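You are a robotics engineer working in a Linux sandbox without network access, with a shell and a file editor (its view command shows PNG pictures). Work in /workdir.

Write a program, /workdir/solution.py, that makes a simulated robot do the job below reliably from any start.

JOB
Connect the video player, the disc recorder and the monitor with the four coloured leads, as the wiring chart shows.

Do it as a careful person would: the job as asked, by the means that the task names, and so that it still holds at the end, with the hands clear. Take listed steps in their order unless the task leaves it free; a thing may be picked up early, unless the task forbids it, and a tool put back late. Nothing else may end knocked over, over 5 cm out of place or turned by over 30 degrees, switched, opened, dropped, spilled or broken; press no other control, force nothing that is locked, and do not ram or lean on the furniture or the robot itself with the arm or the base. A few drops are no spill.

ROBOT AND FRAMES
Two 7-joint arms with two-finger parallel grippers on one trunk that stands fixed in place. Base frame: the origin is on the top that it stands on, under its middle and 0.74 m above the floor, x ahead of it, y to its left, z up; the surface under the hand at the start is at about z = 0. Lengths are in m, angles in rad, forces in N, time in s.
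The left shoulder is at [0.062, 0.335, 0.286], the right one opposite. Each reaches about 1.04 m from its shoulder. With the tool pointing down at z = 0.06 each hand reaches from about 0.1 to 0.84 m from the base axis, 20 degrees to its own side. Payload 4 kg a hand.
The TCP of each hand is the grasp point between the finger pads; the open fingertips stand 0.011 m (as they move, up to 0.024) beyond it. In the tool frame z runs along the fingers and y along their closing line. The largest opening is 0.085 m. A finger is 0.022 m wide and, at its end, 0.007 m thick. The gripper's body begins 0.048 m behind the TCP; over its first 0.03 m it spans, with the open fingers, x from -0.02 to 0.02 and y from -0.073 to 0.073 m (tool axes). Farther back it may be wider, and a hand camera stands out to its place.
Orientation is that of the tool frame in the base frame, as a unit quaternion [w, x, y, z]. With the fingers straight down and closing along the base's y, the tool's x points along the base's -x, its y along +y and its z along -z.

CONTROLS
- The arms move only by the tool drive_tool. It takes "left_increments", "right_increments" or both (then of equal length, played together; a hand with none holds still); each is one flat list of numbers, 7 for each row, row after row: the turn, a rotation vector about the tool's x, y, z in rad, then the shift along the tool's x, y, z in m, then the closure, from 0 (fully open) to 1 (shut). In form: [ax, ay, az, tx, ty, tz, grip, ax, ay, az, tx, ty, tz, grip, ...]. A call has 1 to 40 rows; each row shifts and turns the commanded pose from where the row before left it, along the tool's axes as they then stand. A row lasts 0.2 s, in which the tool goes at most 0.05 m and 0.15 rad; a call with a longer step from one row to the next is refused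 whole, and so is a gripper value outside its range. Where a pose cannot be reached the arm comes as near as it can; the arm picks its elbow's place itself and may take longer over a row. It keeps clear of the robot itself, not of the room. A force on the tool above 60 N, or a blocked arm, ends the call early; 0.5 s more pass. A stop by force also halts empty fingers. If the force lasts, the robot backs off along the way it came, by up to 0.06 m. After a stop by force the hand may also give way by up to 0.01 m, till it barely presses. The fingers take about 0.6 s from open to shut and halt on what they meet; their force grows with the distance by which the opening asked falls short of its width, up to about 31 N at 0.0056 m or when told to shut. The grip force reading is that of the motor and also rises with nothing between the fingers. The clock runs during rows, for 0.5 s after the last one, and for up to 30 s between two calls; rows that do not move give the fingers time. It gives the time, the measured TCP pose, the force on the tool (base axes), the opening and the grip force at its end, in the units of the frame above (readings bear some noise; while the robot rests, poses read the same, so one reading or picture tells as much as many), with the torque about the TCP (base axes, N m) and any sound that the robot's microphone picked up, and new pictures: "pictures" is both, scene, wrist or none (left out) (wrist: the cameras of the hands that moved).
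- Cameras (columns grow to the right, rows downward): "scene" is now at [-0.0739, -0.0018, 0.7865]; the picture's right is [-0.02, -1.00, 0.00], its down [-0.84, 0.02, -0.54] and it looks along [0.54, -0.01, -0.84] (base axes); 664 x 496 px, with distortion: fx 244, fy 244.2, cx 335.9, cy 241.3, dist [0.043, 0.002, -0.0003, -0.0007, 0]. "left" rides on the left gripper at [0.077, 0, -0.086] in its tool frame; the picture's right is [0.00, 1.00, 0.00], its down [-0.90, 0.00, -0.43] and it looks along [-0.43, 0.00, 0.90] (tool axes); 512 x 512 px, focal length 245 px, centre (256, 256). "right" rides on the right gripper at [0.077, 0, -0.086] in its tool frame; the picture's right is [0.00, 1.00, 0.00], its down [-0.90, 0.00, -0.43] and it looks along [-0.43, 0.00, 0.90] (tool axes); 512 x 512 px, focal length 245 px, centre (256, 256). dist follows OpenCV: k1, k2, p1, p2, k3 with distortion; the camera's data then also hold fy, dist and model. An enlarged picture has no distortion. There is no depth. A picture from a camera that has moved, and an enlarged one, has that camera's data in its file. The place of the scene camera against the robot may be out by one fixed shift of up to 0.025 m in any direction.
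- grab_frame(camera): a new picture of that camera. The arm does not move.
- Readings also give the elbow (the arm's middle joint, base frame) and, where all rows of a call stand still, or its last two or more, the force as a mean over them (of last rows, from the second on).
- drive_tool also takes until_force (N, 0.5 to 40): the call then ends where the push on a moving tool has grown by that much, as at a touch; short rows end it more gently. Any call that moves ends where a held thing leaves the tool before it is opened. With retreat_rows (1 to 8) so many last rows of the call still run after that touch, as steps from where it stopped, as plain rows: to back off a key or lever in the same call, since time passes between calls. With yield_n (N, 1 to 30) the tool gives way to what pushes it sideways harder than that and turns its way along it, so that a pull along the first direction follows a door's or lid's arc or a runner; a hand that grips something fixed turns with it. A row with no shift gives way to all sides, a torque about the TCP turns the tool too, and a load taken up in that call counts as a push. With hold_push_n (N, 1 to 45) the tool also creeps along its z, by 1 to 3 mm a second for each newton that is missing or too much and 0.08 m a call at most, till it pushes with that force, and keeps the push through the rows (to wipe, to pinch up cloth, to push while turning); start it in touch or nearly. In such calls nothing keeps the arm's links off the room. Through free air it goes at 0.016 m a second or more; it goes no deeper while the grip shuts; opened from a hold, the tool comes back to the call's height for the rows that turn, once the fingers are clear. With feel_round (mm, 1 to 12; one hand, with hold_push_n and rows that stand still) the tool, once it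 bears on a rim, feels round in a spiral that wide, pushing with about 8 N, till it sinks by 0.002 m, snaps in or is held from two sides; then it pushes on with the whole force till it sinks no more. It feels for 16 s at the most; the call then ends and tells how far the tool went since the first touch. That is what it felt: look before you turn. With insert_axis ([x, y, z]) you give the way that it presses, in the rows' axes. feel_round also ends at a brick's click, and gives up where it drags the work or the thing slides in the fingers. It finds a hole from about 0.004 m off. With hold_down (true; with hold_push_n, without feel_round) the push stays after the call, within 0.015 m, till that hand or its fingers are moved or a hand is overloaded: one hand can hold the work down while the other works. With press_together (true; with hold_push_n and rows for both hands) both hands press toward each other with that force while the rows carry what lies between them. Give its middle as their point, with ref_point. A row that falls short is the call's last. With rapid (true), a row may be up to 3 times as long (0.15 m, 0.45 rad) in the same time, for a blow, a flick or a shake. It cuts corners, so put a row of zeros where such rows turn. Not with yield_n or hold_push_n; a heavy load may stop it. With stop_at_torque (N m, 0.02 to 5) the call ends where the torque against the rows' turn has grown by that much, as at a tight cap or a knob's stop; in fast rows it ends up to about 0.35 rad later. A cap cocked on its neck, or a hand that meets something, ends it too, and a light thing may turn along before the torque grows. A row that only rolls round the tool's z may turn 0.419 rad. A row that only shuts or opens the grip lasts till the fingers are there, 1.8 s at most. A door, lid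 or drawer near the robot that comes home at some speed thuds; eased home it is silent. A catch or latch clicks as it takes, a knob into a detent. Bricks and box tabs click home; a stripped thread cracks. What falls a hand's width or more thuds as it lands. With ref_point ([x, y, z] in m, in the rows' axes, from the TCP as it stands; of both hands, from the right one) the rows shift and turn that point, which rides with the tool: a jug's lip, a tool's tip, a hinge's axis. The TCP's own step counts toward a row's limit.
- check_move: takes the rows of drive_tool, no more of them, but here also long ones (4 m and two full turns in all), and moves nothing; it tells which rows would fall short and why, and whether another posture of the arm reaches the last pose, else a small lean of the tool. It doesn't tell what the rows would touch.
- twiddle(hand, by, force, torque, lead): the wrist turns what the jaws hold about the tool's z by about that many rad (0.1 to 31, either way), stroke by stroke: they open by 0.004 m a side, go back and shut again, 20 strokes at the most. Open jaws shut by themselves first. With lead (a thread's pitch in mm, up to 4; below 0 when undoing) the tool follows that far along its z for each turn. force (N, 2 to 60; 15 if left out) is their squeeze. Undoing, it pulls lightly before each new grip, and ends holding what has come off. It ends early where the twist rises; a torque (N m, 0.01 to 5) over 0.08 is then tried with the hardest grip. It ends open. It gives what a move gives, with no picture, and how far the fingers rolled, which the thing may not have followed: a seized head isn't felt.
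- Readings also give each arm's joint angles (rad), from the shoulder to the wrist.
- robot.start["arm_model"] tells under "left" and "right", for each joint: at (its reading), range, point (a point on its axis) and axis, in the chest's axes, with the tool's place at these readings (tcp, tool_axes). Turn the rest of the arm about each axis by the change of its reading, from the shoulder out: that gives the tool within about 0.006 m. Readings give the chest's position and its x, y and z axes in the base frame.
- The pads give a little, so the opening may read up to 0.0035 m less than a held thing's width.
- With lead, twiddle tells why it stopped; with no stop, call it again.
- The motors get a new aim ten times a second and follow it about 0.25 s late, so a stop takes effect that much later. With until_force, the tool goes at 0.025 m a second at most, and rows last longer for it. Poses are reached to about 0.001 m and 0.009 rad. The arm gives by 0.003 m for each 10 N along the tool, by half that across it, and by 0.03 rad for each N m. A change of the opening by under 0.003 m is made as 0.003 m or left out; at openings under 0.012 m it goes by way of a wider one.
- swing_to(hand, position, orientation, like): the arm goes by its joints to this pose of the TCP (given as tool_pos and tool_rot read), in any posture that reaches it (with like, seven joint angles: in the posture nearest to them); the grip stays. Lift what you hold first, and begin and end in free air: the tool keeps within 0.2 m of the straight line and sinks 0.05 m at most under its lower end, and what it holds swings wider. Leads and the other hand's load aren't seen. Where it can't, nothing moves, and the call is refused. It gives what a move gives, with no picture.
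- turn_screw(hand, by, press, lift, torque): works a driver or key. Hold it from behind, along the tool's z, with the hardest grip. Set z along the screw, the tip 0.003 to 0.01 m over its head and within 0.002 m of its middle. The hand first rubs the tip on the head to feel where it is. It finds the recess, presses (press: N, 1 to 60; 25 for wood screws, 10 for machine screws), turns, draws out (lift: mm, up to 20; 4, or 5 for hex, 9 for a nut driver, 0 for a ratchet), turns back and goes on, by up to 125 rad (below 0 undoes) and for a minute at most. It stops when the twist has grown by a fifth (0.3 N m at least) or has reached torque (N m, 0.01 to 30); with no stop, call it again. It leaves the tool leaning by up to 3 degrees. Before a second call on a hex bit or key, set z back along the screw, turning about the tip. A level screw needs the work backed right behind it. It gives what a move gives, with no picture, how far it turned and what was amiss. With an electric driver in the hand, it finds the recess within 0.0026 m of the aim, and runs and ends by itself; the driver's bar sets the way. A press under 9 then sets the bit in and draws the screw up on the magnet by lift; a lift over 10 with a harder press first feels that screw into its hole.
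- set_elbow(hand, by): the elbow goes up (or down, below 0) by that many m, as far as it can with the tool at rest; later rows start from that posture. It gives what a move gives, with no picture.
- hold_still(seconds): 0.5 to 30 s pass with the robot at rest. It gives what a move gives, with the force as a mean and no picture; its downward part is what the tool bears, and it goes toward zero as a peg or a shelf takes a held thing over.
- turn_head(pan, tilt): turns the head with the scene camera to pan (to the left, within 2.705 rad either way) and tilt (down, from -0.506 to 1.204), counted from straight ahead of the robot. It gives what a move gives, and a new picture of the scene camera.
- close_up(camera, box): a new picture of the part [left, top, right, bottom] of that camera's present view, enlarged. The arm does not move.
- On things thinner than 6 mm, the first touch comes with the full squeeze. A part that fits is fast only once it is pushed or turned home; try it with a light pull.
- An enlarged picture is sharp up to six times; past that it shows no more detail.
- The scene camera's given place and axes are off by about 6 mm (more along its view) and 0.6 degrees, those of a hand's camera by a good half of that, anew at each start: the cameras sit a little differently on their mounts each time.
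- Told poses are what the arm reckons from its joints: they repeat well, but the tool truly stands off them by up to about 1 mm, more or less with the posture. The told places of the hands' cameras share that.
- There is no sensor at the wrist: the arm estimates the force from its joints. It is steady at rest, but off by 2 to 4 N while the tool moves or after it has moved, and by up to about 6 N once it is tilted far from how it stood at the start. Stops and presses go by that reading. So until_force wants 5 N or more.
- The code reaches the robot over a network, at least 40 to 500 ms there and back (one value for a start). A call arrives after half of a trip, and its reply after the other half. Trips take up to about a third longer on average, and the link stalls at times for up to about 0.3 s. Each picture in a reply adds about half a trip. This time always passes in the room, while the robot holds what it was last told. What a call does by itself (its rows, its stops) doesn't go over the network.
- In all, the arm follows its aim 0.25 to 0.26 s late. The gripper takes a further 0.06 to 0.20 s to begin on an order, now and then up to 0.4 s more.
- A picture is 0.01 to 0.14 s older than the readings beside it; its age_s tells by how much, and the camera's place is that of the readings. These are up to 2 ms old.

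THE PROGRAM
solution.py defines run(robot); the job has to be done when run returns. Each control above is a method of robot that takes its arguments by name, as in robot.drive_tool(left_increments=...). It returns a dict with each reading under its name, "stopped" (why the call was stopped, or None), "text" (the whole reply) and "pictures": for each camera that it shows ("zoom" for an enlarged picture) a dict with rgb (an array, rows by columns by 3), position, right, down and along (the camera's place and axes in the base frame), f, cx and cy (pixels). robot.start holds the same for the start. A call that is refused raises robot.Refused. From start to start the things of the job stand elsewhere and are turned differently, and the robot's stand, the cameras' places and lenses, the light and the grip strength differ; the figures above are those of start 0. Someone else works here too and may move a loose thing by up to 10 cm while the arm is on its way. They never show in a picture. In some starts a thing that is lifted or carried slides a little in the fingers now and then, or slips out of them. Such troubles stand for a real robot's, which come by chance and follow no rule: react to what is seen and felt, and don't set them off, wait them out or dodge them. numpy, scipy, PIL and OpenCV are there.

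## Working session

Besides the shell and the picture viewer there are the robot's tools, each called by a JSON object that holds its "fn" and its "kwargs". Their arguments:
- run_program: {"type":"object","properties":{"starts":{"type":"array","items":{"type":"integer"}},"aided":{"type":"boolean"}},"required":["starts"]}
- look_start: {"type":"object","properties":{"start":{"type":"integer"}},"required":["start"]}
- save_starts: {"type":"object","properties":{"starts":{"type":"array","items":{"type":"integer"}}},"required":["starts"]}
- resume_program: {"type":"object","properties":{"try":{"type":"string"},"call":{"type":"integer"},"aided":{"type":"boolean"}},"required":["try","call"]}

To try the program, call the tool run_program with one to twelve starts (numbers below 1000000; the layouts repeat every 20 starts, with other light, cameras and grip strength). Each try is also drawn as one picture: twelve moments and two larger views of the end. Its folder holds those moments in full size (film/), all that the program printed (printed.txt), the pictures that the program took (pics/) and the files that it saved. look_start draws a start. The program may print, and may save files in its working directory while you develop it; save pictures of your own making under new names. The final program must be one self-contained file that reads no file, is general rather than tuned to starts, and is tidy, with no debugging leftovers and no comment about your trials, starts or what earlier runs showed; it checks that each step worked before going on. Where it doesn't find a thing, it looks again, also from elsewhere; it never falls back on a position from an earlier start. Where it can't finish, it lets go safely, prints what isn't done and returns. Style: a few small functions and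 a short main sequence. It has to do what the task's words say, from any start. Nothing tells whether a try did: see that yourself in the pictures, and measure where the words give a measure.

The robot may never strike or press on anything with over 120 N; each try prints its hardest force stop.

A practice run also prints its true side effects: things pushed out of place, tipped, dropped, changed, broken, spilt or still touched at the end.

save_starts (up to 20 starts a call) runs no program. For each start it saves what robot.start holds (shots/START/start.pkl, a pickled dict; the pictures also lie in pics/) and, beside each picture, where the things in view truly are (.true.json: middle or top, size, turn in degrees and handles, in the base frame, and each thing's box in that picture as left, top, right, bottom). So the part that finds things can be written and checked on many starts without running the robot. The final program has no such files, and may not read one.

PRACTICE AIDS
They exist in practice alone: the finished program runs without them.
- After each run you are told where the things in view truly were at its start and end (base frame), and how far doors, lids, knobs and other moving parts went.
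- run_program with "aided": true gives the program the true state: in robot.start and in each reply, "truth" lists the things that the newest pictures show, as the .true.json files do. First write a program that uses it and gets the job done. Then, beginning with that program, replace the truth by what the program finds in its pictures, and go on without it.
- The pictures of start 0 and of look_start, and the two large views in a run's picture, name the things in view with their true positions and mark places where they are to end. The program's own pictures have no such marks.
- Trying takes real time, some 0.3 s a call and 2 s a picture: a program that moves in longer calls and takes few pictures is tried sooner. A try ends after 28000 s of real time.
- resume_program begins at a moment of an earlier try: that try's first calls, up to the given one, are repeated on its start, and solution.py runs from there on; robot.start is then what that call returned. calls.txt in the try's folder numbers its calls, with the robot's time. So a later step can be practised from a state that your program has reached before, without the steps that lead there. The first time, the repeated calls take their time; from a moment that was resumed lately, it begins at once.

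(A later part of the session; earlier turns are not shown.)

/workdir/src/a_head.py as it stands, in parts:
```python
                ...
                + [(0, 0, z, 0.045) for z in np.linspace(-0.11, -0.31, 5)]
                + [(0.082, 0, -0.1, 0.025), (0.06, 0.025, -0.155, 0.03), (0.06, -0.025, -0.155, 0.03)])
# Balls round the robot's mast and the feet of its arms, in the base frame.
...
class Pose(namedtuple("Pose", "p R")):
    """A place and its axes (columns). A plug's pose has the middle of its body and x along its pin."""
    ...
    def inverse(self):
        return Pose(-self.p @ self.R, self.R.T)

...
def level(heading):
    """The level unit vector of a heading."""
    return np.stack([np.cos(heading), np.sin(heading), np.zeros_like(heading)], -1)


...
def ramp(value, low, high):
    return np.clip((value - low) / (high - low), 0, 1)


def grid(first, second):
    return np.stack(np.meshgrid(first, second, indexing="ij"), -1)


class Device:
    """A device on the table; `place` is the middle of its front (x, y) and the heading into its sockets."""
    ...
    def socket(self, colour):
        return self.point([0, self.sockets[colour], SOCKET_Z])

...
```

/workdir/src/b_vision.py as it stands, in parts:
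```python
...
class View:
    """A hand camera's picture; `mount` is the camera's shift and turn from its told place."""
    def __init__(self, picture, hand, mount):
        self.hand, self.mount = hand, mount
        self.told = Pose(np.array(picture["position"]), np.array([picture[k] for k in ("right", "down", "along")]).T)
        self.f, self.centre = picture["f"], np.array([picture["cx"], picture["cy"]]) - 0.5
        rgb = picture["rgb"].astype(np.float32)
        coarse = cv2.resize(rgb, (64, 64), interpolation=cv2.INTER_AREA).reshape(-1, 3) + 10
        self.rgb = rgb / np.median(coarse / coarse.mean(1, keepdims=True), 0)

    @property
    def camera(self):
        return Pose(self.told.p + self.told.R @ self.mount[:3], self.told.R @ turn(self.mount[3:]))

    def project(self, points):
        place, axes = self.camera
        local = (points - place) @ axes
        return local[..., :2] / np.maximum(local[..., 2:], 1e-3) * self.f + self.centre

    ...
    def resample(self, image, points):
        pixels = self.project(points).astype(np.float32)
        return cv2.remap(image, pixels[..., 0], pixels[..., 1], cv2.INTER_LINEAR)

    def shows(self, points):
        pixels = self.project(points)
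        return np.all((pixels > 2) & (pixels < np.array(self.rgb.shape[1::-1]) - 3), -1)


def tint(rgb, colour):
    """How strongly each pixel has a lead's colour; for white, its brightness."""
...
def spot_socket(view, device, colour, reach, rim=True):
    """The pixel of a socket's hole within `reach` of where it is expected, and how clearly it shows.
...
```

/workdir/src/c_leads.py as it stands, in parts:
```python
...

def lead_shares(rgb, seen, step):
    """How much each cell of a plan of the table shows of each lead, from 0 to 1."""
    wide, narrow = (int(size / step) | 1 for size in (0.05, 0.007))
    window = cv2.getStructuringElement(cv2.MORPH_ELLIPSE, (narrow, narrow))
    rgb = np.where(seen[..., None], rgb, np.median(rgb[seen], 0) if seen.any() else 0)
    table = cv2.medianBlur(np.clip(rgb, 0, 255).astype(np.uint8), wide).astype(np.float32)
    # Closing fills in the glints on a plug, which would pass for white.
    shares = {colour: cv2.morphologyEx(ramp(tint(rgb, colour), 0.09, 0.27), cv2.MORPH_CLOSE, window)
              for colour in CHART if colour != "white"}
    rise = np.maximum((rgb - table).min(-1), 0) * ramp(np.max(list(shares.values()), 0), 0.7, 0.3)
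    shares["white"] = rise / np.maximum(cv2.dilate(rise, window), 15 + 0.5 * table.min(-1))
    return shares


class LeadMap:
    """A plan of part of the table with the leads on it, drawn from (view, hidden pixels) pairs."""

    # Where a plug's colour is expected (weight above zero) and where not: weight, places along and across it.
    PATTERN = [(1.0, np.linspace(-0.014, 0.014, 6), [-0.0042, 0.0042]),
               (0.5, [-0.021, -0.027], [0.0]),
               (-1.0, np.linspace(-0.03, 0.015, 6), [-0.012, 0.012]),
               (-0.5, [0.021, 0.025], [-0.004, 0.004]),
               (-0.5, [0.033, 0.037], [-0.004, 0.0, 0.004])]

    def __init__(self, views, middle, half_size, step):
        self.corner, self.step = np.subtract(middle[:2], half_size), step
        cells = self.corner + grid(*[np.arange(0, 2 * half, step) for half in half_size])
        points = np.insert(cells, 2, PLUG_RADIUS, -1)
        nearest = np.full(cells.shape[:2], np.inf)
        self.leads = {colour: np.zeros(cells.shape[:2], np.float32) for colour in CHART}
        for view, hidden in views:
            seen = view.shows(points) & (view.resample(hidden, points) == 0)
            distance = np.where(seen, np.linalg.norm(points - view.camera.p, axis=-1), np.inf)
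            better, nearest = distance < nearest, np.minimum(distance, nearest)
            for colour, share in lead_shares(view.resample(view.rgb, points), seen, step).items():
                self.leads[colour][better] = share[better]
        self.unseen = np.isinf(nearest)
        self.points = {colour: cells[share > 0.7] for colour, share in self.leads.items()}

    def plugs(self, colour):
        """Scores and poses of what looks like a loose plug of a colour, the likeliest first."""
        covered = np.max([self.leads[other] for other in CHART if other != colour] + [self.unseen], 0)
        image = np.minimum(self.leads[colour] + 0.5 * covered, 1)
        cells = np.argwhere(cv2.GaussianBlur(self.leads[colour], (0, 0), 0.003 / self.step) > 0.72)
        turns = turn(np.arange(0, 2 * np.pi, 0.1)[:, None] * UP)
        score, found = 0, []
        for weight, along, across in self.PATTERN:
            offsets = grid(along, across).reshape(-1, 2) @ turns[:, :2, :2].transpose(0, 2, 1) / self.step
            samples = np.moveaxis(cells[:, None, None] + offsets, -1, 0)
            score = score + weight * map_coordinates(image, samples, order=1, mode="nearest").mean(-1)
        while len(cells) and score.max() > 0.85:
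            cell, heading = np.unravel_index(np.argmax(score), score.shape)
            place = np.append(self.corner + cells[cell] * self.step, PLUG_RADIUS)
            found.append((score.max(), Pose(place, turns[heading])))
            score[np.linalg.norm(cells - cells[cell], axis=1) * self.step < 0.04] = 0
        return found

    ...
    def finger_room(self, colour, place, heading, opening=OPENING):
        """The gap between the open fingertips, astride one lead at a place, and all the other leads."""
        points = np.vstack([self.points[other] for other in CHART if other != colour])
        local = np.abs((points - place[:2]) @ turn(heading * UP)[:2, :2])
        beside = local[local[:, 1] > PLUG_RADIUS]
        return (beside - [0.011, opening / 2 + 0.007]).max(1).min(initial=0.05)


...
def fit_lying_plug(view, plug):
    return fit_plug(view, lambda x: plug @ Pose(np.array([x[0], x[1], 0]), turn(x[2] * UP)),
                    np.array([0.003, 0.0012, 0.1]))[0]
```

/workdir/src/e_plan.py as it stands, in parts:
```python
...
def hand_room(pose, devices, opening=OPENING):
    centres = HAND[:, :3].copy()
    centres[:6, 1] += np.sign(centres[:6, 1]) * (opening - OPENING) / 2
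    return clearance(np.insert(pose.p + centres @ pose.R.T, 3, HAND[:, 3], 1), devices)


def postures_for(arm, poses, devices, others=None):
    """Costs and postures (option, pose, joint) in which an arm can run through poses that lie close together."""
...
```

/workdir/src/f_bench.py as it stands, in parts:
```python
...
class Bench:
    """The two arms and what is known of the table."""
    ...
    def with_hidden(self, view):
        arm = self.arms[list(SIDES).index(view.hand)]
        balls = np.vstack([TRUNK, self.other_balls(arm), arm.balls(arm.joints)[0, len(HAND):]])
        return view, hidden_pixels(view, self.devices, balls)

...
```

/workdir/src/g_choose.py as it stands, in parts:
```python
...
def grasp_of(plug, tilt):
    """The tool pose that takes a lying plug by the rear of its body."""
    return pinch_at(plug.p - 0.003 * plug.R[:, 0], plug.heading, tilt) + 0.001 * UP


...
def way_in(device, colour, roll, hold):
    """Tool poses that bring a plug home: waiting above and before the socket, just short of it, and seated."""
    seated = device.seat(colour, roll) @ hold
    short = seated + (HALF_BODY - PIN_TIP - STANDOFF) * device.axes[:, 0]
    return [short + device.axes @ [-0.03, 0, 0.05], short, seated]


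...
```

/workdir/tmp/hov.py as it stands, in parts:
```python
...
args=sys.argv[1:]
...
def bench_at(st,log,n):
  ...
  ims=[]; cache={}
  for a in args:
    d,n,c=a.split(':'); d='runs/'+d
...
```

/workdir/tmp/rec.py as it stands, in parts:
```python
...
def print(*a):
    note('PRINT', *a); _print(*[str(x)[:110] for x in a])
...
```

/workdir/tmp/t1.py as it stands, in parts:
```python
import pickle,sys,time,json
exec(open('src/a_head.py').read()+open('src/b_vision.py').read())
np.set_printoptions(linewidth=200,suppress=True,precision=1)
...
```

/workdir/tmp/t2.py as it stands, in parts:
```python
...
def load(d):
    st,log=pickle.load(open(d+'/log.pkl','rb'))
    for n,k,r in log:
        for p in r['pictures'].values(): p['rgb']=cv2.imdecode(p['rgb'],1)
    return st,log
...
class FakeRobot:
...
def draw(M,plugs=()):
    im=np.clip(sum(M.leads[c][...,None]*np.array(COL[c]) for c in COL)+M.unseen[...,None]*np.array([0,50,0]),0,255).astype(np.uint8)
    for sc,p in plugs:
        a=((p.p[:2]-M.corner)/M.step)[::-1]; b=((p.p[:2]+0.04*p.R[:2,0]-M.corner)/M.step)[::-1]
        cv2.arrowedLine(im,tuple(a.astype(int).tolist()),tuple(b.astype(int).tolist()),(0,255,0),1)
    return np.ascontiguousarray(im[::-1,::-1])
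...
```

View /workdir/runs/018_start12/o.png

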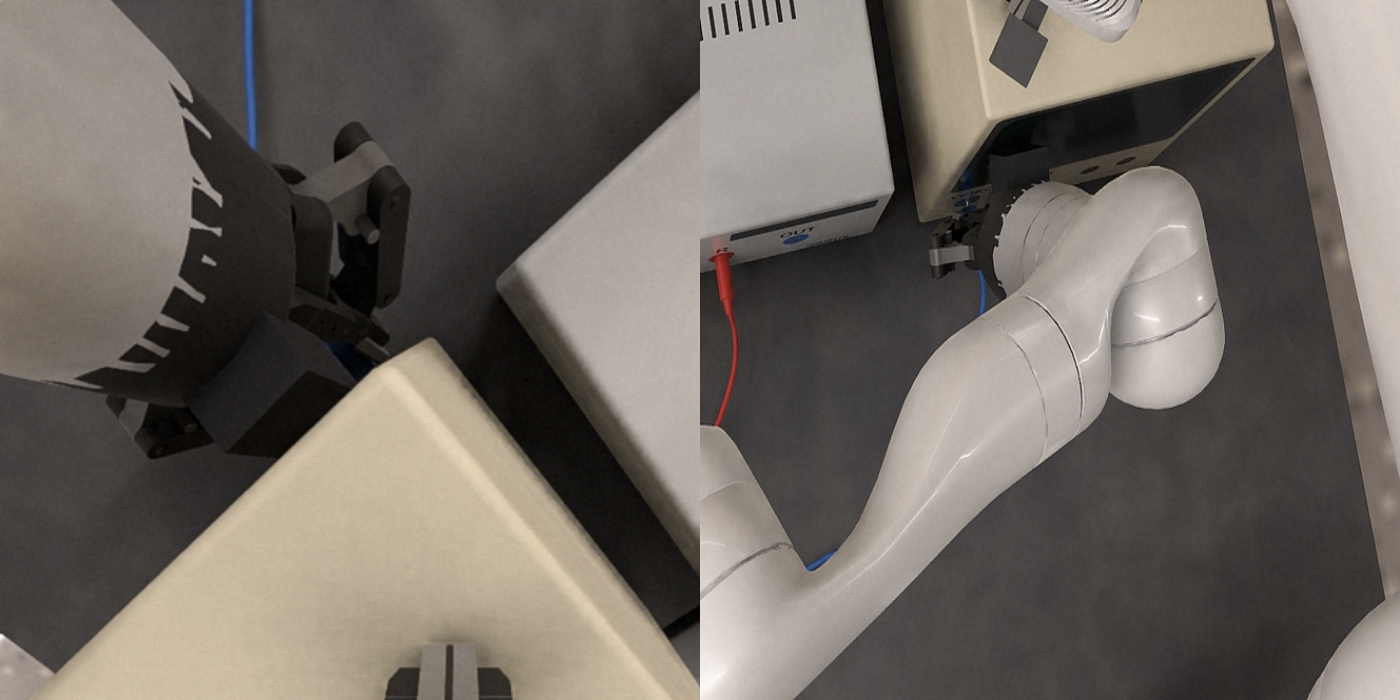

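```bash
cd /workdir && python - <<'E'
def sub(f,a,b):
    s=open(f).read(); assert s.count(a)==1,(f,a,s.count(a)); open(f,'w').write(s.replace(a,b))
sub('src/a_head.py','''                + [(0.082, 0, -0.1, 0.025), (0.06, 0.025, -0.155, 0.03), (0.06, -0.025, -0.155, 0.03)])''',
'''                + [(x, side * y, z, radius) for side in (-1, 1)
                   for x, y, z, radius in ((0.06, 0.025, -0.155, 0.03), (-0.045, 0.01, -0.107, 0.024))]
                + [(0.082, 0, -0.1, 0.025)])''')
E
cat > tmp/p13.py <<'E'
import sys; sys.argv=sys.argv[:1]
exec(open('tmp/hov.py').read().split("if __name__=='__main__':")[0])
np.set_printoptions(precision=3)
st,log=load('runs/013_start13')
b,last=bench_at(st,log,302)
for dn in ('monitor','recorder'):
  dev=b.devices[dn]; print(dn,dev.socket('blue'),dev.place)
  for arm in b.arms:
    for tilt in (0.2,0.35,0.45,0.55):
        out=[]
        plug=Pose(np.array([0.25,-0.3,0.006]),np.eye(3)); hold=plug.inverse@grasp_of(plug,tilt)
        for roll in (-0.75,-0.5,-0.25,0,0.25,0.5,0.75):
            poses=way_in(dev,'blue',roll,hold); c,p=postures_for(arm,poses,b.devices)
            out.append('%5.0f/%s'%(1000*hand_room(poses[-1],b.devices),'%4.1f'%c.min() if len(c) else '  - '))
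        print(arm.name,tilt,*out)
E
python tmp/p13.py
```

```text
monitor [ 0.324 -0.371  0.042] [ 0.317 -0.44  -0.11 ]
left 0.2     8/-1.6    -3/  -    -24/  -    -24/  -    -24/  -    -24/  -    -24/  - 
left 0.35    10/-1.4     6/  -     -3/  -     -3/  -     -3/  -     -3/  -     -3/  - 
left 0.45    11/  -     11/  -     10/  -     10/  -     10/  -     10/  -     10/  - 
left 0.55    12/  -     12/  -     -4/  -    -18/  -     10/  -     12/  -     12/  - 
right 0.2     8/  -     -3/  -    -24/  -    -24/  -    -24/  -    -24/  -    -24/  - 
right 0.35    10/  -      6/  -     -3/  -     -3/  -     -3/  -     -3/  -     -3/  - 
right 0.45    11/  -     11/  -     10/  -     10/  -     10/  -     10/  -     10/  - 
right 0.55    12/  -     12/  -     -4/  -    -18/  -     10/  -     12/  -     12/  - 
recorder [ 0.358 -0.24   0.042] [ 0.358 -0.18   0.007]
left 0.2     0/  -      8/-2.1     8/-2.1     8/-1.9     8/-0.9   -19/  -    -29/  - 
left 0.35     2/-1.7    10/-2.2    10/-2.2    10/-2.0    10/-1.3    -2/  -    -28/  - 
left 0.45     2/-1.9    11/-2.2    11/-2.2    11/-1.9    11/-1.1    -3/  -    -21/  - 
left 0.55     2/-1.9    12/-2.2    12/-2.1    12/-1.7     7/  -      4/  -     -7/  - 
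right 0.2     0/  -      8/-1.9     8/-0.5     8/  -      8/  -    -19/  -    -29/  - 
right 0.35     2/-1.6    10/-1.1    10/  -     10/  -     10/  -     -2/  -    -28/  - 
right 0.45     2/-1.6    11/ 0.4    11/  -     11/  -     11/  -     -3/  -    -21/  - 
right 0.55     2/-1.3    12/  -     12/  -     12/  -      7/  -      4/  -     -7/  - 
```

```bash
cd /workdir && cat > tmp/mkset.py <<'E'
import sys; args=sys.argv[1:]; sys.argv=sys.argv[:1]
exec(open('tmp/hov.py').read().split("if __name__=='__main__':")[0])
import os
for d in args:
    st,log=pickle.load(open(d+'/log.pkl','rb')); st={k:v for k,v in st.items() if k!='pictures'}
    rd=dict(st); devs=None; filled={n:set() for n in DEVICES}; frames=[]; far=[]; hov=[]; want=None; truth={}
    for name,kw,r in log:
        if name=='note':
            a=kw['args']
            if a[0]=='survey': devs=a[4]; mounts=a[5]; frames=[]
            if a[0] in('job','drag'): job=a; want=a
            if a[0]=='push' and a[1]=='snap': filled[job[2]].add(job[1])
            if a[0]=='rank' and frames:
                far.append(dict(run=d,n=frames[-1][3],frames=frames,filled={k:set(v) for k,v in filled.items()},devs=devs,mounts=mounts)); frames=[]
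            continue
        rd.update({k:v for k,v in r.items() if k not in('pictures','truth')})
        if name=='grab_frame': frames.append((kw['camera'],r['pictures'][kw['camera']],dict(rd),r['n'],r.get('truth')))
        if name=='close_up' and want:
            hov.append(dict(run=d,n=r['n'],frames=[(kw['camera'],r['pictures']['zoom'],dict(rd),r['n'],r.get('truth'))],filled={k:set(v) for k,v in filled.items()},devs=devs,mounts=mounts,job=want)); want=None
    if 'start13' in d and '013' in d: far=far[:12]; hov=hov[:12]
    pickle.dump((st,far,hov),open('tmp/set/'+os.path.basename(d)+'.pkl','wb'))
E
mkdir -p tmp/set; python tmp/mkset.py runs/012_start* runs/013_start*
cat > tmp/ev.py <<'E'
import sys; args=sys.argv[1:]; sys.argv=sys.argv[:1]
exec(open('tmp/hov.py').read().split("if __name__=='__main__':")[0])
np.set_printoptions(precision=3)
def setup(st,e):
    b=Bench(FakeRobot(st)); b.devices={k:Device(k,v) for k,v in e['devs'].items()}
    for k,v in e['filled'].items(): b.devices[k].filled=set(v)
    for arm,m in zip(b.arms,e['mounts']): arm.mount[:]=m
    views=[]; T=[]
    for h,p,rd,n,truth in e['frames']:
        b.arms[0].readings.update(rd); v=View({**p,'rgb':cv2.imdecode(p['rgb'],1)},h,b.arms[h=='right'].mount)
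        views.append(b.with_hidden(v)); T+=[x for x in truth or [] if 'plug' in x['name'] and x['centre'][2]<0.025 and not any(np.allclose(x['centre'],y['centre'],atol=0.004) for y in T)]
    return b,views,T
def sets(pat='*'):
    for f in sorted(glob.glob(f'tmp/set/{pat}.pkl')): yield pickle.load(open(f,'rb'))
def far_one(se):
    st,e=se; b,views,T=setup(st,e); M=LeadMap(views,(0.3,0.0),(0.3,0.6),0.0015); out=[]
    for c in CHART:
        tp=[np.array(x['centre']) for x in T if x['name']==c+' plug']
        P=M.plugs(c); hit=set()
        for k,(s,p) in enumerate(P):
            dd=[np.linalg.norm(t-p.p) for t in tp]; ok=len(dd) and min(dd)<0.02
            if ok: hit.add(int(np.argmin(dd)))
            need=sum(c not in b.devices[n].filled for n in CHART[c])
            out.append((e['run'][5:],e['n'],c,'hit' if ok else 'false',round(s,2),p.p[:2].round(3).tolist(),round(np.degrees(p.heading)),k<need))
        for i,t in enumerate(tp):
            if i not in hit: out.append((e['run'][5:],e['n'],c,'miss',0,t[:2].tolist(),0,True))
    return out
def hov_one(se):
    st,e=se; b,views,T=setup(st,e); j=e['job']; c=j[1]
    if j[0]!='job': return []
    at=np.append(j[7],0.006); M=LeadMap(views,at,(0.07,0.07),0.0005)
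    tp=[np.array(x['centre']) for x in T if x['name']==c+' plug' and np.linalg.norm(np.array(x['centre'])-at)<0.025]
    near=[(s,p) for s,p in M.plugs(c) if np.linalg.norm(p.p-at)<0.025 and p.R[:,0]@level(np.radians(j[8]))>0.85]
    if not tp: return [(e['run'][5:],e['n'],c,'false' if near else 'none',near[0][0] if near else 0,0,0)]
    if not near: return [(e['run'][5:],e['n'],c,'miss',0,0,0)]
    p=fit_lying_plug(views[0][0],near[0][1]); err=(tp[0]-p.p)@p.R*1000
    return [(e['run'][5:],e['n'],c,'hit',near[0][0],err[0],err[1],M.finger_room(c,p.p,p.heading))]
if __name__=='__main__':
    from multiprocessing import Pool
    import collections
    cv2.setNumThreads(1)
    k=args[0]; items=[(st,e) for st,far,hov in sets(*args[1:]) for e in (far if k=='far' else hov)]
    with Pool(2) as P: R=sum(P.map(far_one if k=='far' else hov_one,items),[])
    pickle.dump(R,open(f'tmp/res_{k}.pkl','wb'))
    print(sorted(collections.Counter((r[2],r[3],r[7] if k=='far' else '') for r in R).items()))
    for c in CHART:
        H=[r for r in R if r[2]==c and r[3]=='hit']; print(c,'score pct',np.percentile([r[4] for r in H],[0,2,10,50]))
        if k=='hov': print('   err',np.percentile([r[5] for r in H],[0,10,50,90,100]),np.percentile([r[6] for r in H],[0,10,50,90,100]))
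    seen=set()
    for r in R:
        key=(r[0],r[2],r[3],tuple(np.round(r[5],2))) if k=='far' else r[:2]
        if r[3] in('false','miss') and (k=='hov' or r[7]) and key not in seen: seen.add(key); print(*r[:7])
E
time python tmp/ev.py hov; time python tmp/ev.py far
```

```text
Traceback (most recent call last):
  File "/workdir/tmp/ev.py", line 42, in <module>
    k=args[0]; items=[(st,e) for st,far,hov in sets(*args[1:]) for e in (far if k=='far' else hov)]
      ~~~~^^^
IndexError: list index out of range

real	0m0.347s
user	0m0.502s
sys	0m0.040s
Traceback (most recent call last):
  File "/workdir/tmp/ev.py", line 42, in <module>
    k=args[0]; items=[(st,e) for st,far,hov in sets(*args[1:]) for e in (far if k=='far' else hov)]
      ~~~~^^^
IndexError: list index out of range

real	0m0.337s
user	0m0.511s
sys	0m0.032s
```

```bash
cd /workdir && sed -i 's/^args=sys.argv\[1:\]/hargs=sys.argv[1:]/; s/for a in args:/for a in hargs:/' tmp/hov.py; python tmp/mkset.py runs/012_start* runs/013_start*; time python tmp/ev.py hov; time python tmp/ev.py far
```

```text
[(('blue', 'hit', ''), 31), (('blue', 'none', ''), 1), (('red', 'hit', ''), 35), (('red', 'none', ''), 4), (('white', 'hit', ''), 33), (('white', 'miss', ''), 4), (('white', 'none', ''), 4), (('yellow', 'hit', ''), 32), (('yellow', 'miss', ''), 2), (('yellow', 'none', ''), 2)]
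yellow score pct [1.385 1.392 1.458 1.491]
   err [-0.205  1.32   2.715  3.304  4.221] [-1.946 -0.951  0.035  1.118  1.796]
white score pct [1.185 1.219 1.266 1.412]
   err [-0.528  1.682  2.305  3.506  3.976] [-1.303 -0.641 -0.045  1.082  1.56 ]
red score pct [1.455 1.455 1.464 1.489]
   err [-0.503  1.026  2.43   3.238  3.881] [-2.577 -1.461 -0.19   0.624  0.957]
blue score pct [1.454 1.457 1.474 1.496]
   err [0.136 1.285 2.616 3.554 4.642] [-2.139 -1.019  0.001  0.58   1.356]
013_start11 96 yellow miss 0 0 0
013_start11 139 yellow miss 0 0 0
013_start6 125 white miss 0 0 0
013_start6 135 white miss 0 0 0
013_start6 338 white miss 0 0 0
013_start6 343 white miss 0 0 0
[(('blue', 'false', False), 793), (('blue', 'false', True), 5), (('blue', 'hit', False), 4), (('blue', 'hit', True), 275), (('red', 'false', False), 1098), (('red', 'false', True), 17), (('red', 'hit', False), 17), (('red', 'hit', True), 143), (('white', 'false', False), 106), (('white', 'false', True), 1), (('white', 'hit', False), 1), (('white', 'hit', True), 192), (('yellow', 'false', False), 1282), (('yellow', 'false', True), 16), (('yellow', 'hit', False), 28), (('yellow', 'hit', True), 178)]
yellow score pct [0.88  1.101 1.2   1.48 ]
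white score pct [0.87  1.018 1.1   1.28 ]
red score pct [1.16  1.22  1.309 1.49 ]
blue score pct [0.92  1.097 1.444 1.5  ]
012_start3 69 red false 1.36 [0.423, 0.209] 23
013_start11 38 yellow false 1.15 [0.369, 0.248] -165
013_start11 63 red false 1.45 [0.4, 0.11] 6
013_start11 168 yellow false 1.31 [0.398, 0.006] -16
013_start12 207 blue false 1.06 [0.422, -0.29] -171
013_start18 152 red false 1.45 [0.422, 0.063] 11
013_start19 38 blue false 1.03 [0.34, -0.144] -79
013_start19 214 blue false 1.4 [0.394, -0.186] -45
013_start19 219 blue false 1.41 [0.396, -0.187] -45
013_start6 123 yellow false 1.33 [0.418, 0.222] 29
013_start6 224 white false 0.98 [0.177, -0.597] 92
real	0m26.988s
user	0m49.631s
sys	0m0.313s

real	1m2.614s
user	1m58.572s
sys	0m2.602s
```

```bash
cd /workdir && python tmp/hov.py 013_start11:96:yellow 013_start11:139:yellow 013_start11:40:yellow 013_start19:216:blue 013_start18:154:red
```

```text
013_start11:96:yellow [(np.float32(1.33), [0.401, 0.257], -148)] [[0.413, 0.264, 0.007], [0.411, -0.107, 0.006]]
013_start11:139:yellow [(np.float32(1.34), [0.4, 0.261], -137)] [[0.409, 0.269, 0.007], [0.407, -0.047, 0.006]]Traceback (most recent call last):
  File "/workdir/tmp/hov.py", line 27, in <module>
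    st,log=cache[d]; b,last=bench_at(st,log,int(n)); v=view_of(b,last)
                                                       ~~~~~~~^^^^^^^^
  File "/workdir/tmp/hov.py", line 20, in view_of
    name,kw,r=last; h=kw['camera']; arm=b.arms[h=='right']
                      ~~^^^^^^^^^^
KeyError: 'camera'
```

View /workdir/tmp/o.png

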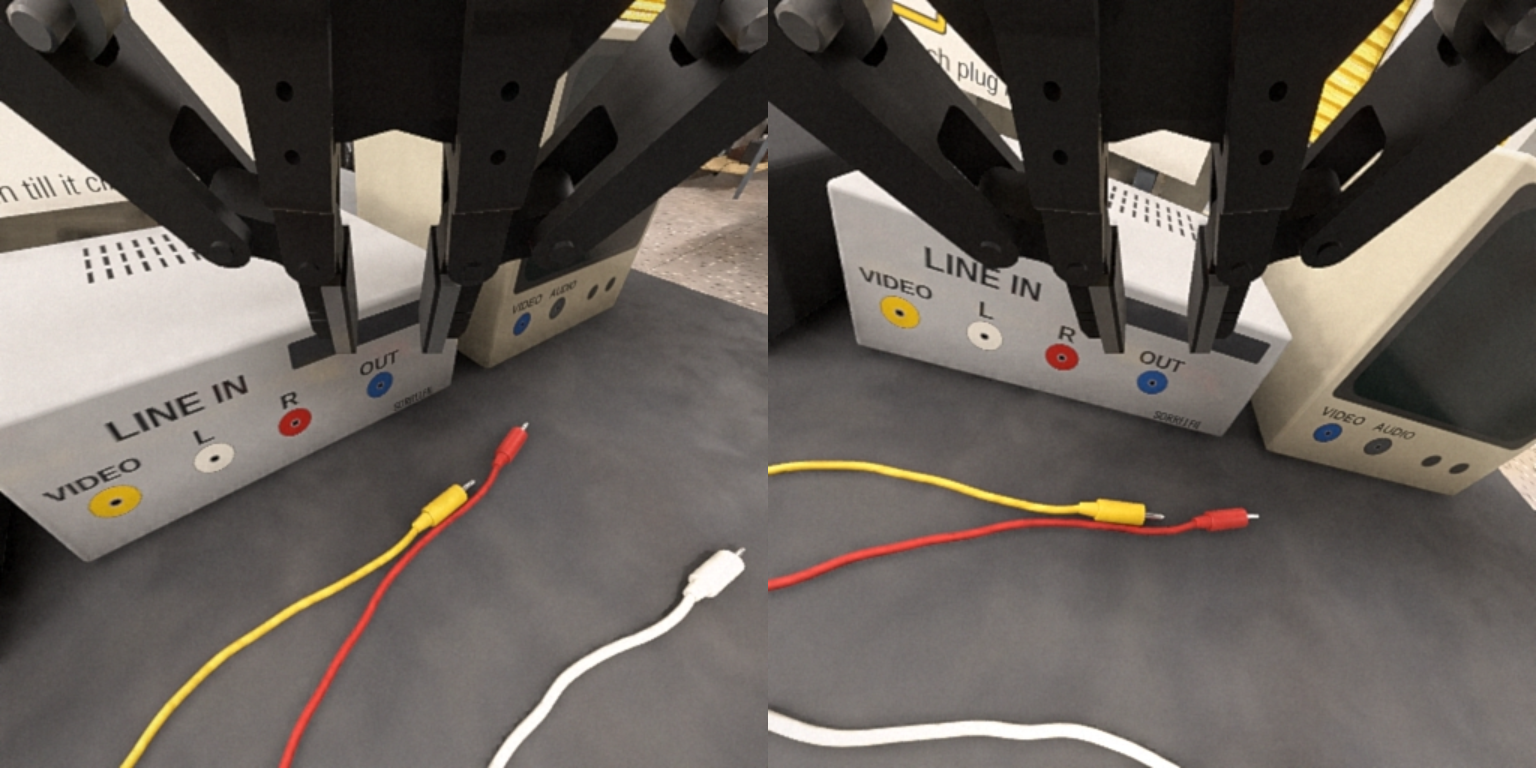

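```bash
cd /workdir && grep -E "PRINT" runs/013_start1[189]/notes.txt | cut -c1-100; python tmp/hov.py 013_start11:96:yellow 013_start11:139:yellow 013_start11:$(grep -m1 PRINT runs/013_start11/notes.txt | awk '{print $1}'):red 013_start19:$(grep -m1 PRINT runs/013_start19/notes.txt | awk '{print $1}'):blue
```

```text
runs/013_start11/notes.txt:  90 t=179.2 PRINT Setback: the red plug is not where it was
runs/013_start11/notes.txt:  96 t=189.8 PRINT Setback: the yellow plug is not where it was
runs/013_start11/notes.txt: 139 t=266.6 PRINT Setback: the yellow plug is not where it was
runs/013_start11/notes.txt: 170 t=320.7 PRINT Setback: the yellow plug is not where it was
runs/013_start11/notes.txt: 175 t=329.7 PRINT Setback: the yellow plug is not where it was
runs/013_start11/notes.txt: 246 t=461.7 PRINT Setback: there is no room for the fingers at the white
runs/013_start18/notes.txt: 155 t=275.9 PRINT Setback: the red plug is not where it was
runs/013_start19/notes.txt: 216 t=403.0 PRINT Setback: the blue plug is not where it was
013_start11:96:yellow [(np.float32(1.33), [0.401, 0.257], -148)] [[0.413, 0.264, 0.007], [0.411, -0.107, 0.006]]
013_start11:139:yellow [(np.float32(1.34), [0.4, 0.261], -137)] [[0.409, 0.269, 0.007], [0.407, -0.047, 0.006]]
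013_start11:90:red [] [[0.441, 0.124, 0.042], [0.285, -0.151, 0.006]]
013_start19:216:blue [] [[0.276, 0.177, 0.006], [0.434, -0.212, 0.042]]
```

View /workdir/tmp/o.png

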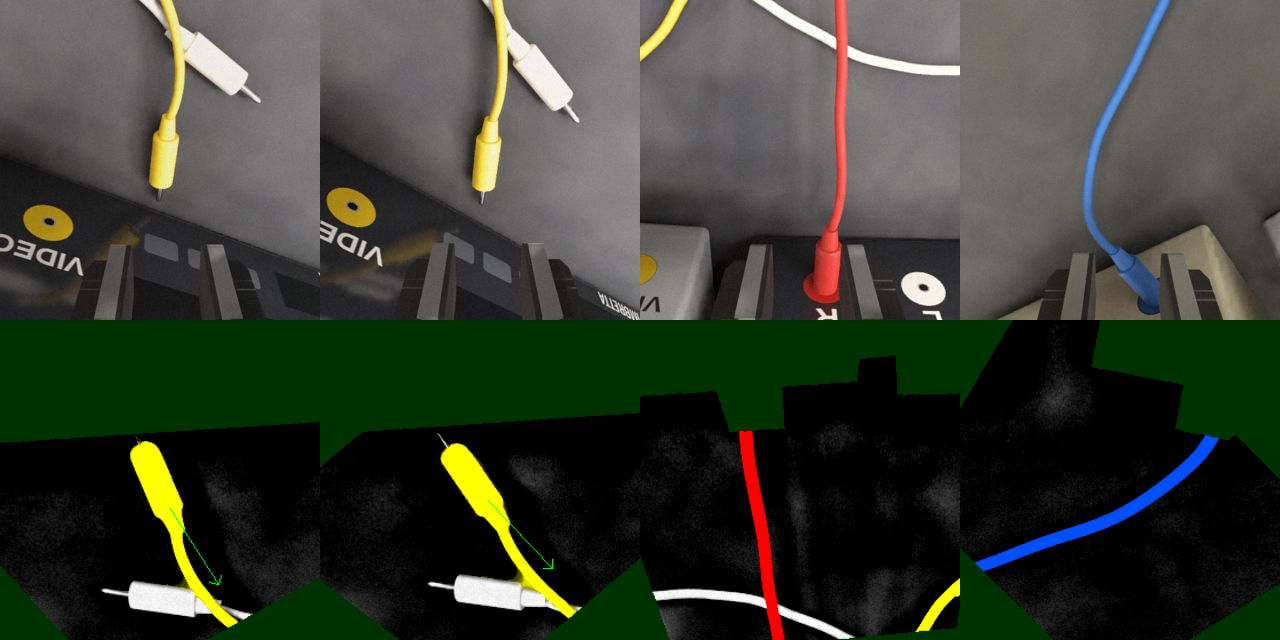

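```bash
cd /workdir && python - <<'E'
s=open('src/c_leads.py').read()
i=s.index('def lead_shares('); j=s.index('    def __init__(self, views, middle')
s=s[:i]+'''def lead_shares(rgb, seen, step):
    """How much each cell of a plan of the table shows of each lead, from 0 to 1."""
    wide, narrow = (int(size / step) | 1 for size in (0.05, 0.007))
    window = cv2.getStructuringElement(cv2.MORPH_ELLIPSE, (narrow, narrow))
    rgb = np.where(seen[..., None], rgb, np.median(rgb[seen], 0) if seen.any() else 0)
    table = cv2.medianBlur(np.clip(rgb, 0, 255).astype(np.uint8), wide).astype(np.float32)
    scale, glare = rgb.max(-1) + 20, rgb.min(-1) > 0.8 * rgb.max()
    shares = {}
    for colour in ("yellow", "red", "blue"):
        excess = tint(rgb, colour) * scale
        share = ramp(excess / np.maximum(cv2.dilate(excess, window), 0.35 * scale), 0.25, 0.6)
        # Glare on a lead would pass for white, so it is given to the colour beside and around it.
        share = np.maximum(share, glare * cv2.dilate(share, window) * (colour == "yellow"))
        shares[colour] = cv2.morphologyEx(share, cv2.MORPH_CLOSE, window)
    rise = np.maximum((rgb - table).min(-1), 0) * ramp(np.max(list(shares.values()), 0), 0.7, 0.3)
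    least = np.clip(0.6 * (250 - table.min(-1)), 15, 15 + 0.5 * table.min(-1))
    shares["white"] = ramp(rise / np.maximum(cv2.dilate(rise, window), least), 0.2, 0.75)
    return shares


class LeadMap:
    """A plan of part of the table with the leads on it, drawn from (view, hidden pixels) pairs."""

    # A plug has its colour on both flanks of its body, on its boot and on the lead behind it, but none beside
    # or before it. Each row: weight, places along and across the plug, and how those across are combined.
    PATTERN = [(1.0, np.linspace(-0.013, 0.013, 6), [-0.0042, 0.0042], np.min),
               (0.3, [-0.021, -0.025], [0.0], np.max),
               (0.2, [-0.036], np.linspace(-0.009, 0.009, 7), np.max),
               (-0.6, np.linspace(-0.024, 0.015, 6), [-0.011, 0.011], np.max),
               (-0.4, [0.02], [-0.0045, 0.0045], np.max),
               (-0.4, [0.033], np.linspace(-0.012, 0.012, 7), np.max)]

'''+s[j:]
a=s.index("        image = np.minimum(self.leads[colour] + 0.5 * covered, 1)\n")
s=s.replace("        image = np.minimum(self.leads[colour] + 0.5 * covered, 1)\n","")
s=s.replace('''        for weight, along, across in self.PATTERN:
            offsets = grid(along, across).reshape(-1, 2) @ turns[:, :2, :2].transpose(0, 2, 1) / self.step
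            samples = np.moveaxis(cells[:, None, None] + offsets, -1, 0)
            score = score + weight * map_coordinates(image, samples, order=1, mode="nearest").mean(-1)
''','''        for weight, along, across, combine in self.PATTERN:
            image = np.minimum(self.leads[colour] + (0.5 if weight > 0 else 0.25) * covered, 1)
            offsets = grid(along, across) @ turns[:, None, :2, :2].swapaxes(2, 3) / self.step
            samples = map_coordinates(image, np.moveaxis(cells[:, None, None, None] + offsets, -1, 0), order=1)
            score = score + weight * combine(samples, -1).mean(-1)
''')
open('src/c_leads.py','w').write(s)
E
python tmp/ev.py hov; python tmp/ev.py far
```

```text
[(('blue', 'hit', ''), 31), (('blue', 'none', ''), 1), (('red', 'hit', ''), 35), (('red', 'none', ''), 4), (('white', 'hit', ''), 36), (('white', 'miss', ''), 1), (('white', 'none', ''), 4), (('yellow', 'hit', ''), 34), (('yellow', 'none', ''), 2)]
yellow score pct [1.4   1.4   1.497 1.5  ]
   err [-0.23   1.414  2.683  3.308  4.233] [-1.959 -0.922  0.058  1.071  1.796]
white score pct [1.375 1.428 1.473 1.5  ]
   err [-0.55   1.62   2.276  3.473  3.979] [-1.292 -0.653  0.293  1.059  1.537]
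red score pct [1.413 1.437 1.5   1.5  ]
   err [-0.476  1.041  2.456  3.277  3.87 ] [-2.607 -1.468 -0.19   0.624  0.969]
blue score pct [1.4   1.4   1.499 1.5  ]
   err [0.087 1.29  2.618 3.553 4.642] [-2.14  -0.99  -0.012  0.653  1.391]
013_start10 51 white miss 0 0 0
[(('blue', 'false', False), 22), (('blue', 'false', True), 1), (('blue', 'hit', True), 277), (('blue', 'miss', True), 2), (('red', 'false', False), 456), (('red', 'hit', True), 160), (('white', 'false', False), 60), (('white', 'hit', True), 192), (('white', 'miss', True), 1), (('yellow', 'false', False), 142), (('yellow', 'hit', False), 12), (('yellow', 'hit', True), 194)]
yellow score pct [1.1   1.211 1.27  1.48 ]
white score pct [0.94  1.048 1.171 1.43 ]
red score pct [0.96  1.044 1.359 1.475]
blue score pct [0.86  1.15  1.396 1.47 ]
013_start10 48 white miss 0 [0.372, -0.216] 0
013_start12 207 blue false 1.04 [0.453, -0.286] 0
013_start19 38 blue miss 0 [0.308, 0.193] 0
```

```bash
cd /workdir && cat > tmp/farv.py <<'E'
import sys; fargs=sys.argv[1:]; sys.argv=sys.argv[:1]
exec(open('tmp/ev.py').read().rsplit("if __name__=='__main__':",1)[0])
ims=[]
for a in fargs:
    d,n,c,x,y=a.split(':'); st,far,hov=next(sets(d)); e=[e for e in far+hov if e['n']==int(n)][0]
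    b,views,T=setup(st,e); at=np.array([float(x),float(y),0.006]); step=0.0015 if len(views)>1 else 0.0005
    M=LeadMap(views,at,(0.08,0.08),step); P=M.plugs(c); print([(round(s,2),p.p[:2]) for s,p in P])
    v=min(views,key=lambda v:np.linalg.norm(v[0].camera.p-at))[0]
    pts=np.insert(at[:2]+grid(*[np.linspace(0.08,-0.08,320)]*2),2,0.006,-1)
    ims.append(np.vstack([np.clip(v.resample(v.rgb,pts),0,255).astype(np.uint8)[...,::-1],cv2.resize(draw(M,P),(320,320))]))
cv2.imwrite('tmp/o.png',np.hstack(ims))
E
python tmp/farv.py 013_start10:48:white:0.372:-0.216 013_start10:51:white:0.372:-0.216 013_start19:38:blue:0.308:0.193 013_start6:125:white:0.36:-0.11
```

```text
[]
[]
[]
[(np.float32(1.45), array([ 0.358, -0.114]))]
```

View /workdir/tmp/o.png

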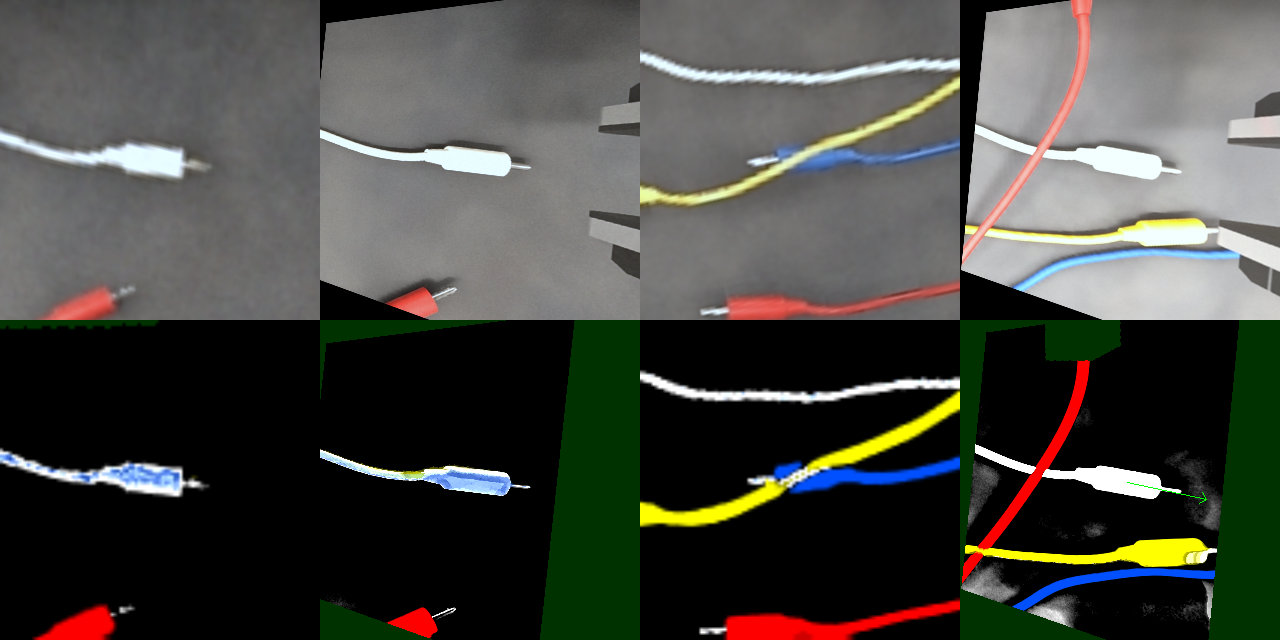

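```bash
cd /workdir && python - <<'E'
def sub(f,a,b):
    s=open(f).read(); assert s.count(a)==1,(f,a,s.count(a)); open(f,'w').write(s.replace(a,b))
sub('src/b_vision.py','''        self.rgb = rgb / np.median(coarse / coarse.mean(1, keepdims=True), 0)
''','''        cast = np.median(coarse / coarse.mean(1, keepdims=True), 0)
        self.rgb = np.minimum(rgb * cast.max() / cast, 255)
''')
sub('src/c_leads.py','rgb.min(-1) > 0.8 * rgb.max()','rgb.min(-1) > 205')
sub('src/c_leads.py','np.clip(0.6 * (250 - table.min(-1)), 15, 15 + 0.5 * table.min(-1))','np.clip(255 - table.min(-1), 15, 15 + 0.6 * table.min(-1))')
sub('src/c_leads.py','np.clip(rgb, 0, 255).astype(np.uint8)','rgb.astype(np.uint8)')
sub('src/c_leads.py','0.003 / self.step) > 0.72','0.003 / self.step) > 0.68')
E
python tmp/ev.py hov; python tmp/ev.py far; python tmp/farv.py 013_start10:51:white:0.372:-0.216 013_start6:50:white:0.42:0.3 013_start6:125:white:0.36:-0.11 013_start6:212:yellow:0.38:0.19
```

```text
[(('blue', 'hit', ''), 31), (('blue', 'none', ''), 1), (('red', 'hit', ''), 35), (('red', 'none', ''), 4), (('white', 'hit', ''), 37), (('white', 'none', ''), 4), (('yellow', 'hit', ''), 34), (('yellow', 'none', ''), 2)]
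yellow score pct [1.4 1.4 1.5 1.5]
   err [-0.22   1.4    2.692  3.334  4.239] [-1.952 -0.926  0.059  1.07   1.796]
white score pct [1.375 1.423 1.491 1.5  ]
   err [-0.55   1.61   2.272  3.489  3.967] [-1.274 -0.647  0.29   1.056  1.572]
red score pct [1.413 1.437 1.5   1.5  ]
   err [-0.506  1.045  2.443  3.276  3.87 ] [-2.595 -1.477 -0.19   0.621  0.969]
blue score pct [1.4 1.4 1.5 1.5]
   err [0.085 1.29  2.629 3.553 4.642] [-2.14  -1.005 -0.007  0.653  1.391]
[(('blue', 'false', False), 22), (('blue', 'false', True), 1), (('blue', 'hit', True), 277), (('blue', 'miss', True), 2), (('red', 'false', False), 457), (('red', 'hit', True), 160), (('white', 'false', False), 44), (('white', 'hit', True), 193), (('yellow', 'false', False), 185), (('yellow', 'hit', False), 12), (('yellow', 'hit', True), 194)]
yellow score pct [1.12 1.22 1.27 1.48]
white score pct [0.86  1.047 1.172 1.43 ]
red score pct [1.02  1.062 1.359 1.475]
blue score pct [0.85  1.15  1.396 1.47 ]
013_start12 207 blue false 1.04 [0.453, -0.286] 0
013_start19 38 blue miss 0 [0.308, 0.193] 0
[(np.float32(1.5), array([ 0.371, -0.215]))]
[(np.float32(1.5), array([0.434, 0.321]))]
[(np.float32(1.5), array([ 0.357, -0.114]))]
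[]
```

View /workdir/tmp/o.png

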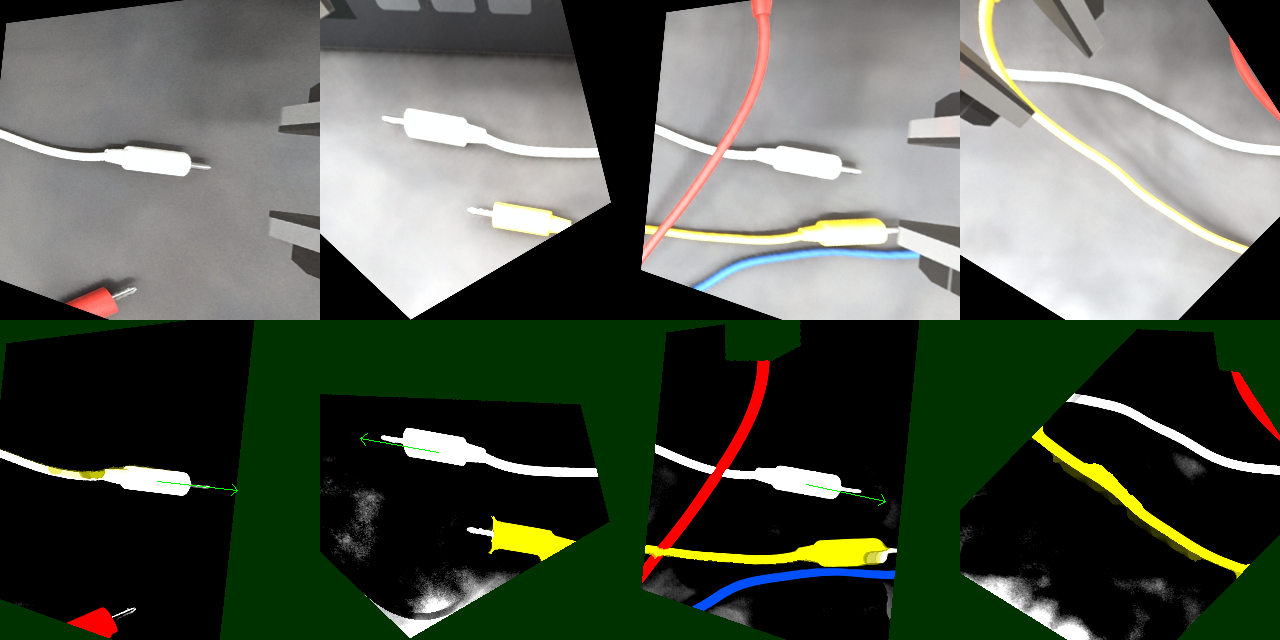

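```bash
cd /workdir && python - <<'E'
def sub(f,a,b):
    s=open(f).read(); assert s.count(a)==1,(f,a,s.count(a)); open(f,'w').write(s.replace(a,b))
sub('src/c_leads.py','rgb.min(-1) > 205','rgb.min(-1) > np.maximum(205, table.min(-1) + 15)')
sub('src/c_leads.py','np.clip(255 - table.min(-1), 15, 15 + 0.6 * table.min(-1))','np.clip(255 - table.min(-1), 25, 15 + 0.6 * table.min(-1))')
sub('src/c_leads.py','glare * cv2.dilate(share, window) * (colour == "yellow"))','glare * ramp(cv2.dilate(share, window), 0.5, 0.9) * (colour == "yellow"))')
E
cat > tmp/holes.py <<'E'
import sys; sys.argv=sys.argv[:1]
exec(open('tmp/ev.py').read().rsplit("if __name__=='__main__':",1)[0])
import collections
Q=collections.defaultdict(list)
for st,far,hov in sets():
    for e in far:
        b,views,T=setup(st,e)
        for d in b.devices.values():
            for c in d.sockets:
                if c=='grey': continue
                q=[spot_socket(v,d,c,0.005)[1] for v,_ in views if v.shows(d.socket(c)) and v.project(d.socket(c))[1]<280 and np.linalg.norm(d.socket(c)-v.camera.p)<0.6]
                Q[d.name,c,c in d.filled].append((max(q) if q else np.nan,e['run'][5:],e['n']))
    for h in hov:
        f=[e for e in far if e['n']<h['n']][-1]; A=sum([x[4] for x in f['frames']],[])
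        for x in h['frames'][0][4]:
            d=min([np.linalg.norm(np.subtract(x['centre'],y['centre'])) for y in A if y['name']==x['name']] or [0])
            if d>0.004: print('moved',h['run'],h['n'],x['name'],x['centre'],round(d,3))
for k in sorted(Q):
    q=np.array([x[0] for x in Q[k]]); print(k,len(q),'unseen',np.isnan(q).sum(),np.nanpercentile(q,[0,10,50,90,100]).round(2),[x[1:] for x in Q[k] if k[2] and x[0]>0.25][:3])
E
python tmp/holes.py
```

```text
('monitor', 'blue', False) 130 unseen 66 [0.41 0.48 0.66 0.76 0.88] []
('monitor', 'blue', True) 63 unseen 30 [-0.31 -0.25  0.26  0.33  0.37] [('013_start11', 88), ('013_start11', 93), ('013_start11', 100)]
('player', 'red', False) 53 unseen 1 [0.   0.17 0.37 0.5  0.62] []
('player', 'red', True) 140 unseen 4 [-0.24 -0.13 -0.08 -0.    0.04] []
('player', 'white', False) 80 unseen 7 [0.   0.74 1.13 1.47 1.54] []
('player', 'white', True) 113 unseen 13 [-0.03  0.    0.13  0.29  0.42] [('012_start0', 103), ('012_start0', 128), ('012_start0', 141)]
('player', 'yellow', False) 87 unseen 21 [0.   0.54 0.8  1.12 1.2 ] []
('player', 'yellow', True) 106 unseen 51 [0.   0.   0.12 0.21 0.27] [('013_start17', 147)]
('recorder', 'blue', False) 150 unseen 0 [0.   0.47 0.62 0.82 0.95] []
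('recorder', 'blue', True) 43 unseen 0 [-0.12 -0.04  0.    0.11  0.13] []
('recorder', 'red', False) 107 unseen 0 [0.4  0.51 0.64 0.81 0.9 ] []
('recorder', 'red', True) 86 unseen 0 [-0.05  0.    0.06  0.12  0.23] []
('recorder', 'white', False) 113 unseen 0 [0.   0.52 0.6  0.8  0.9 ] []
('recorder', 'white', True) 80 unseen 0 [-0.35 -0.29 -0.2   0.    0.  ] []
('recorder', 'yellow', False) 107 unseen 0 [0.   0.37 0.44 0.6  0.7 ] []
('recorder', 'yellow', True) 86 unseen 0 [-0.19 -0.11 -0.05 -0.    0.  ] []
```

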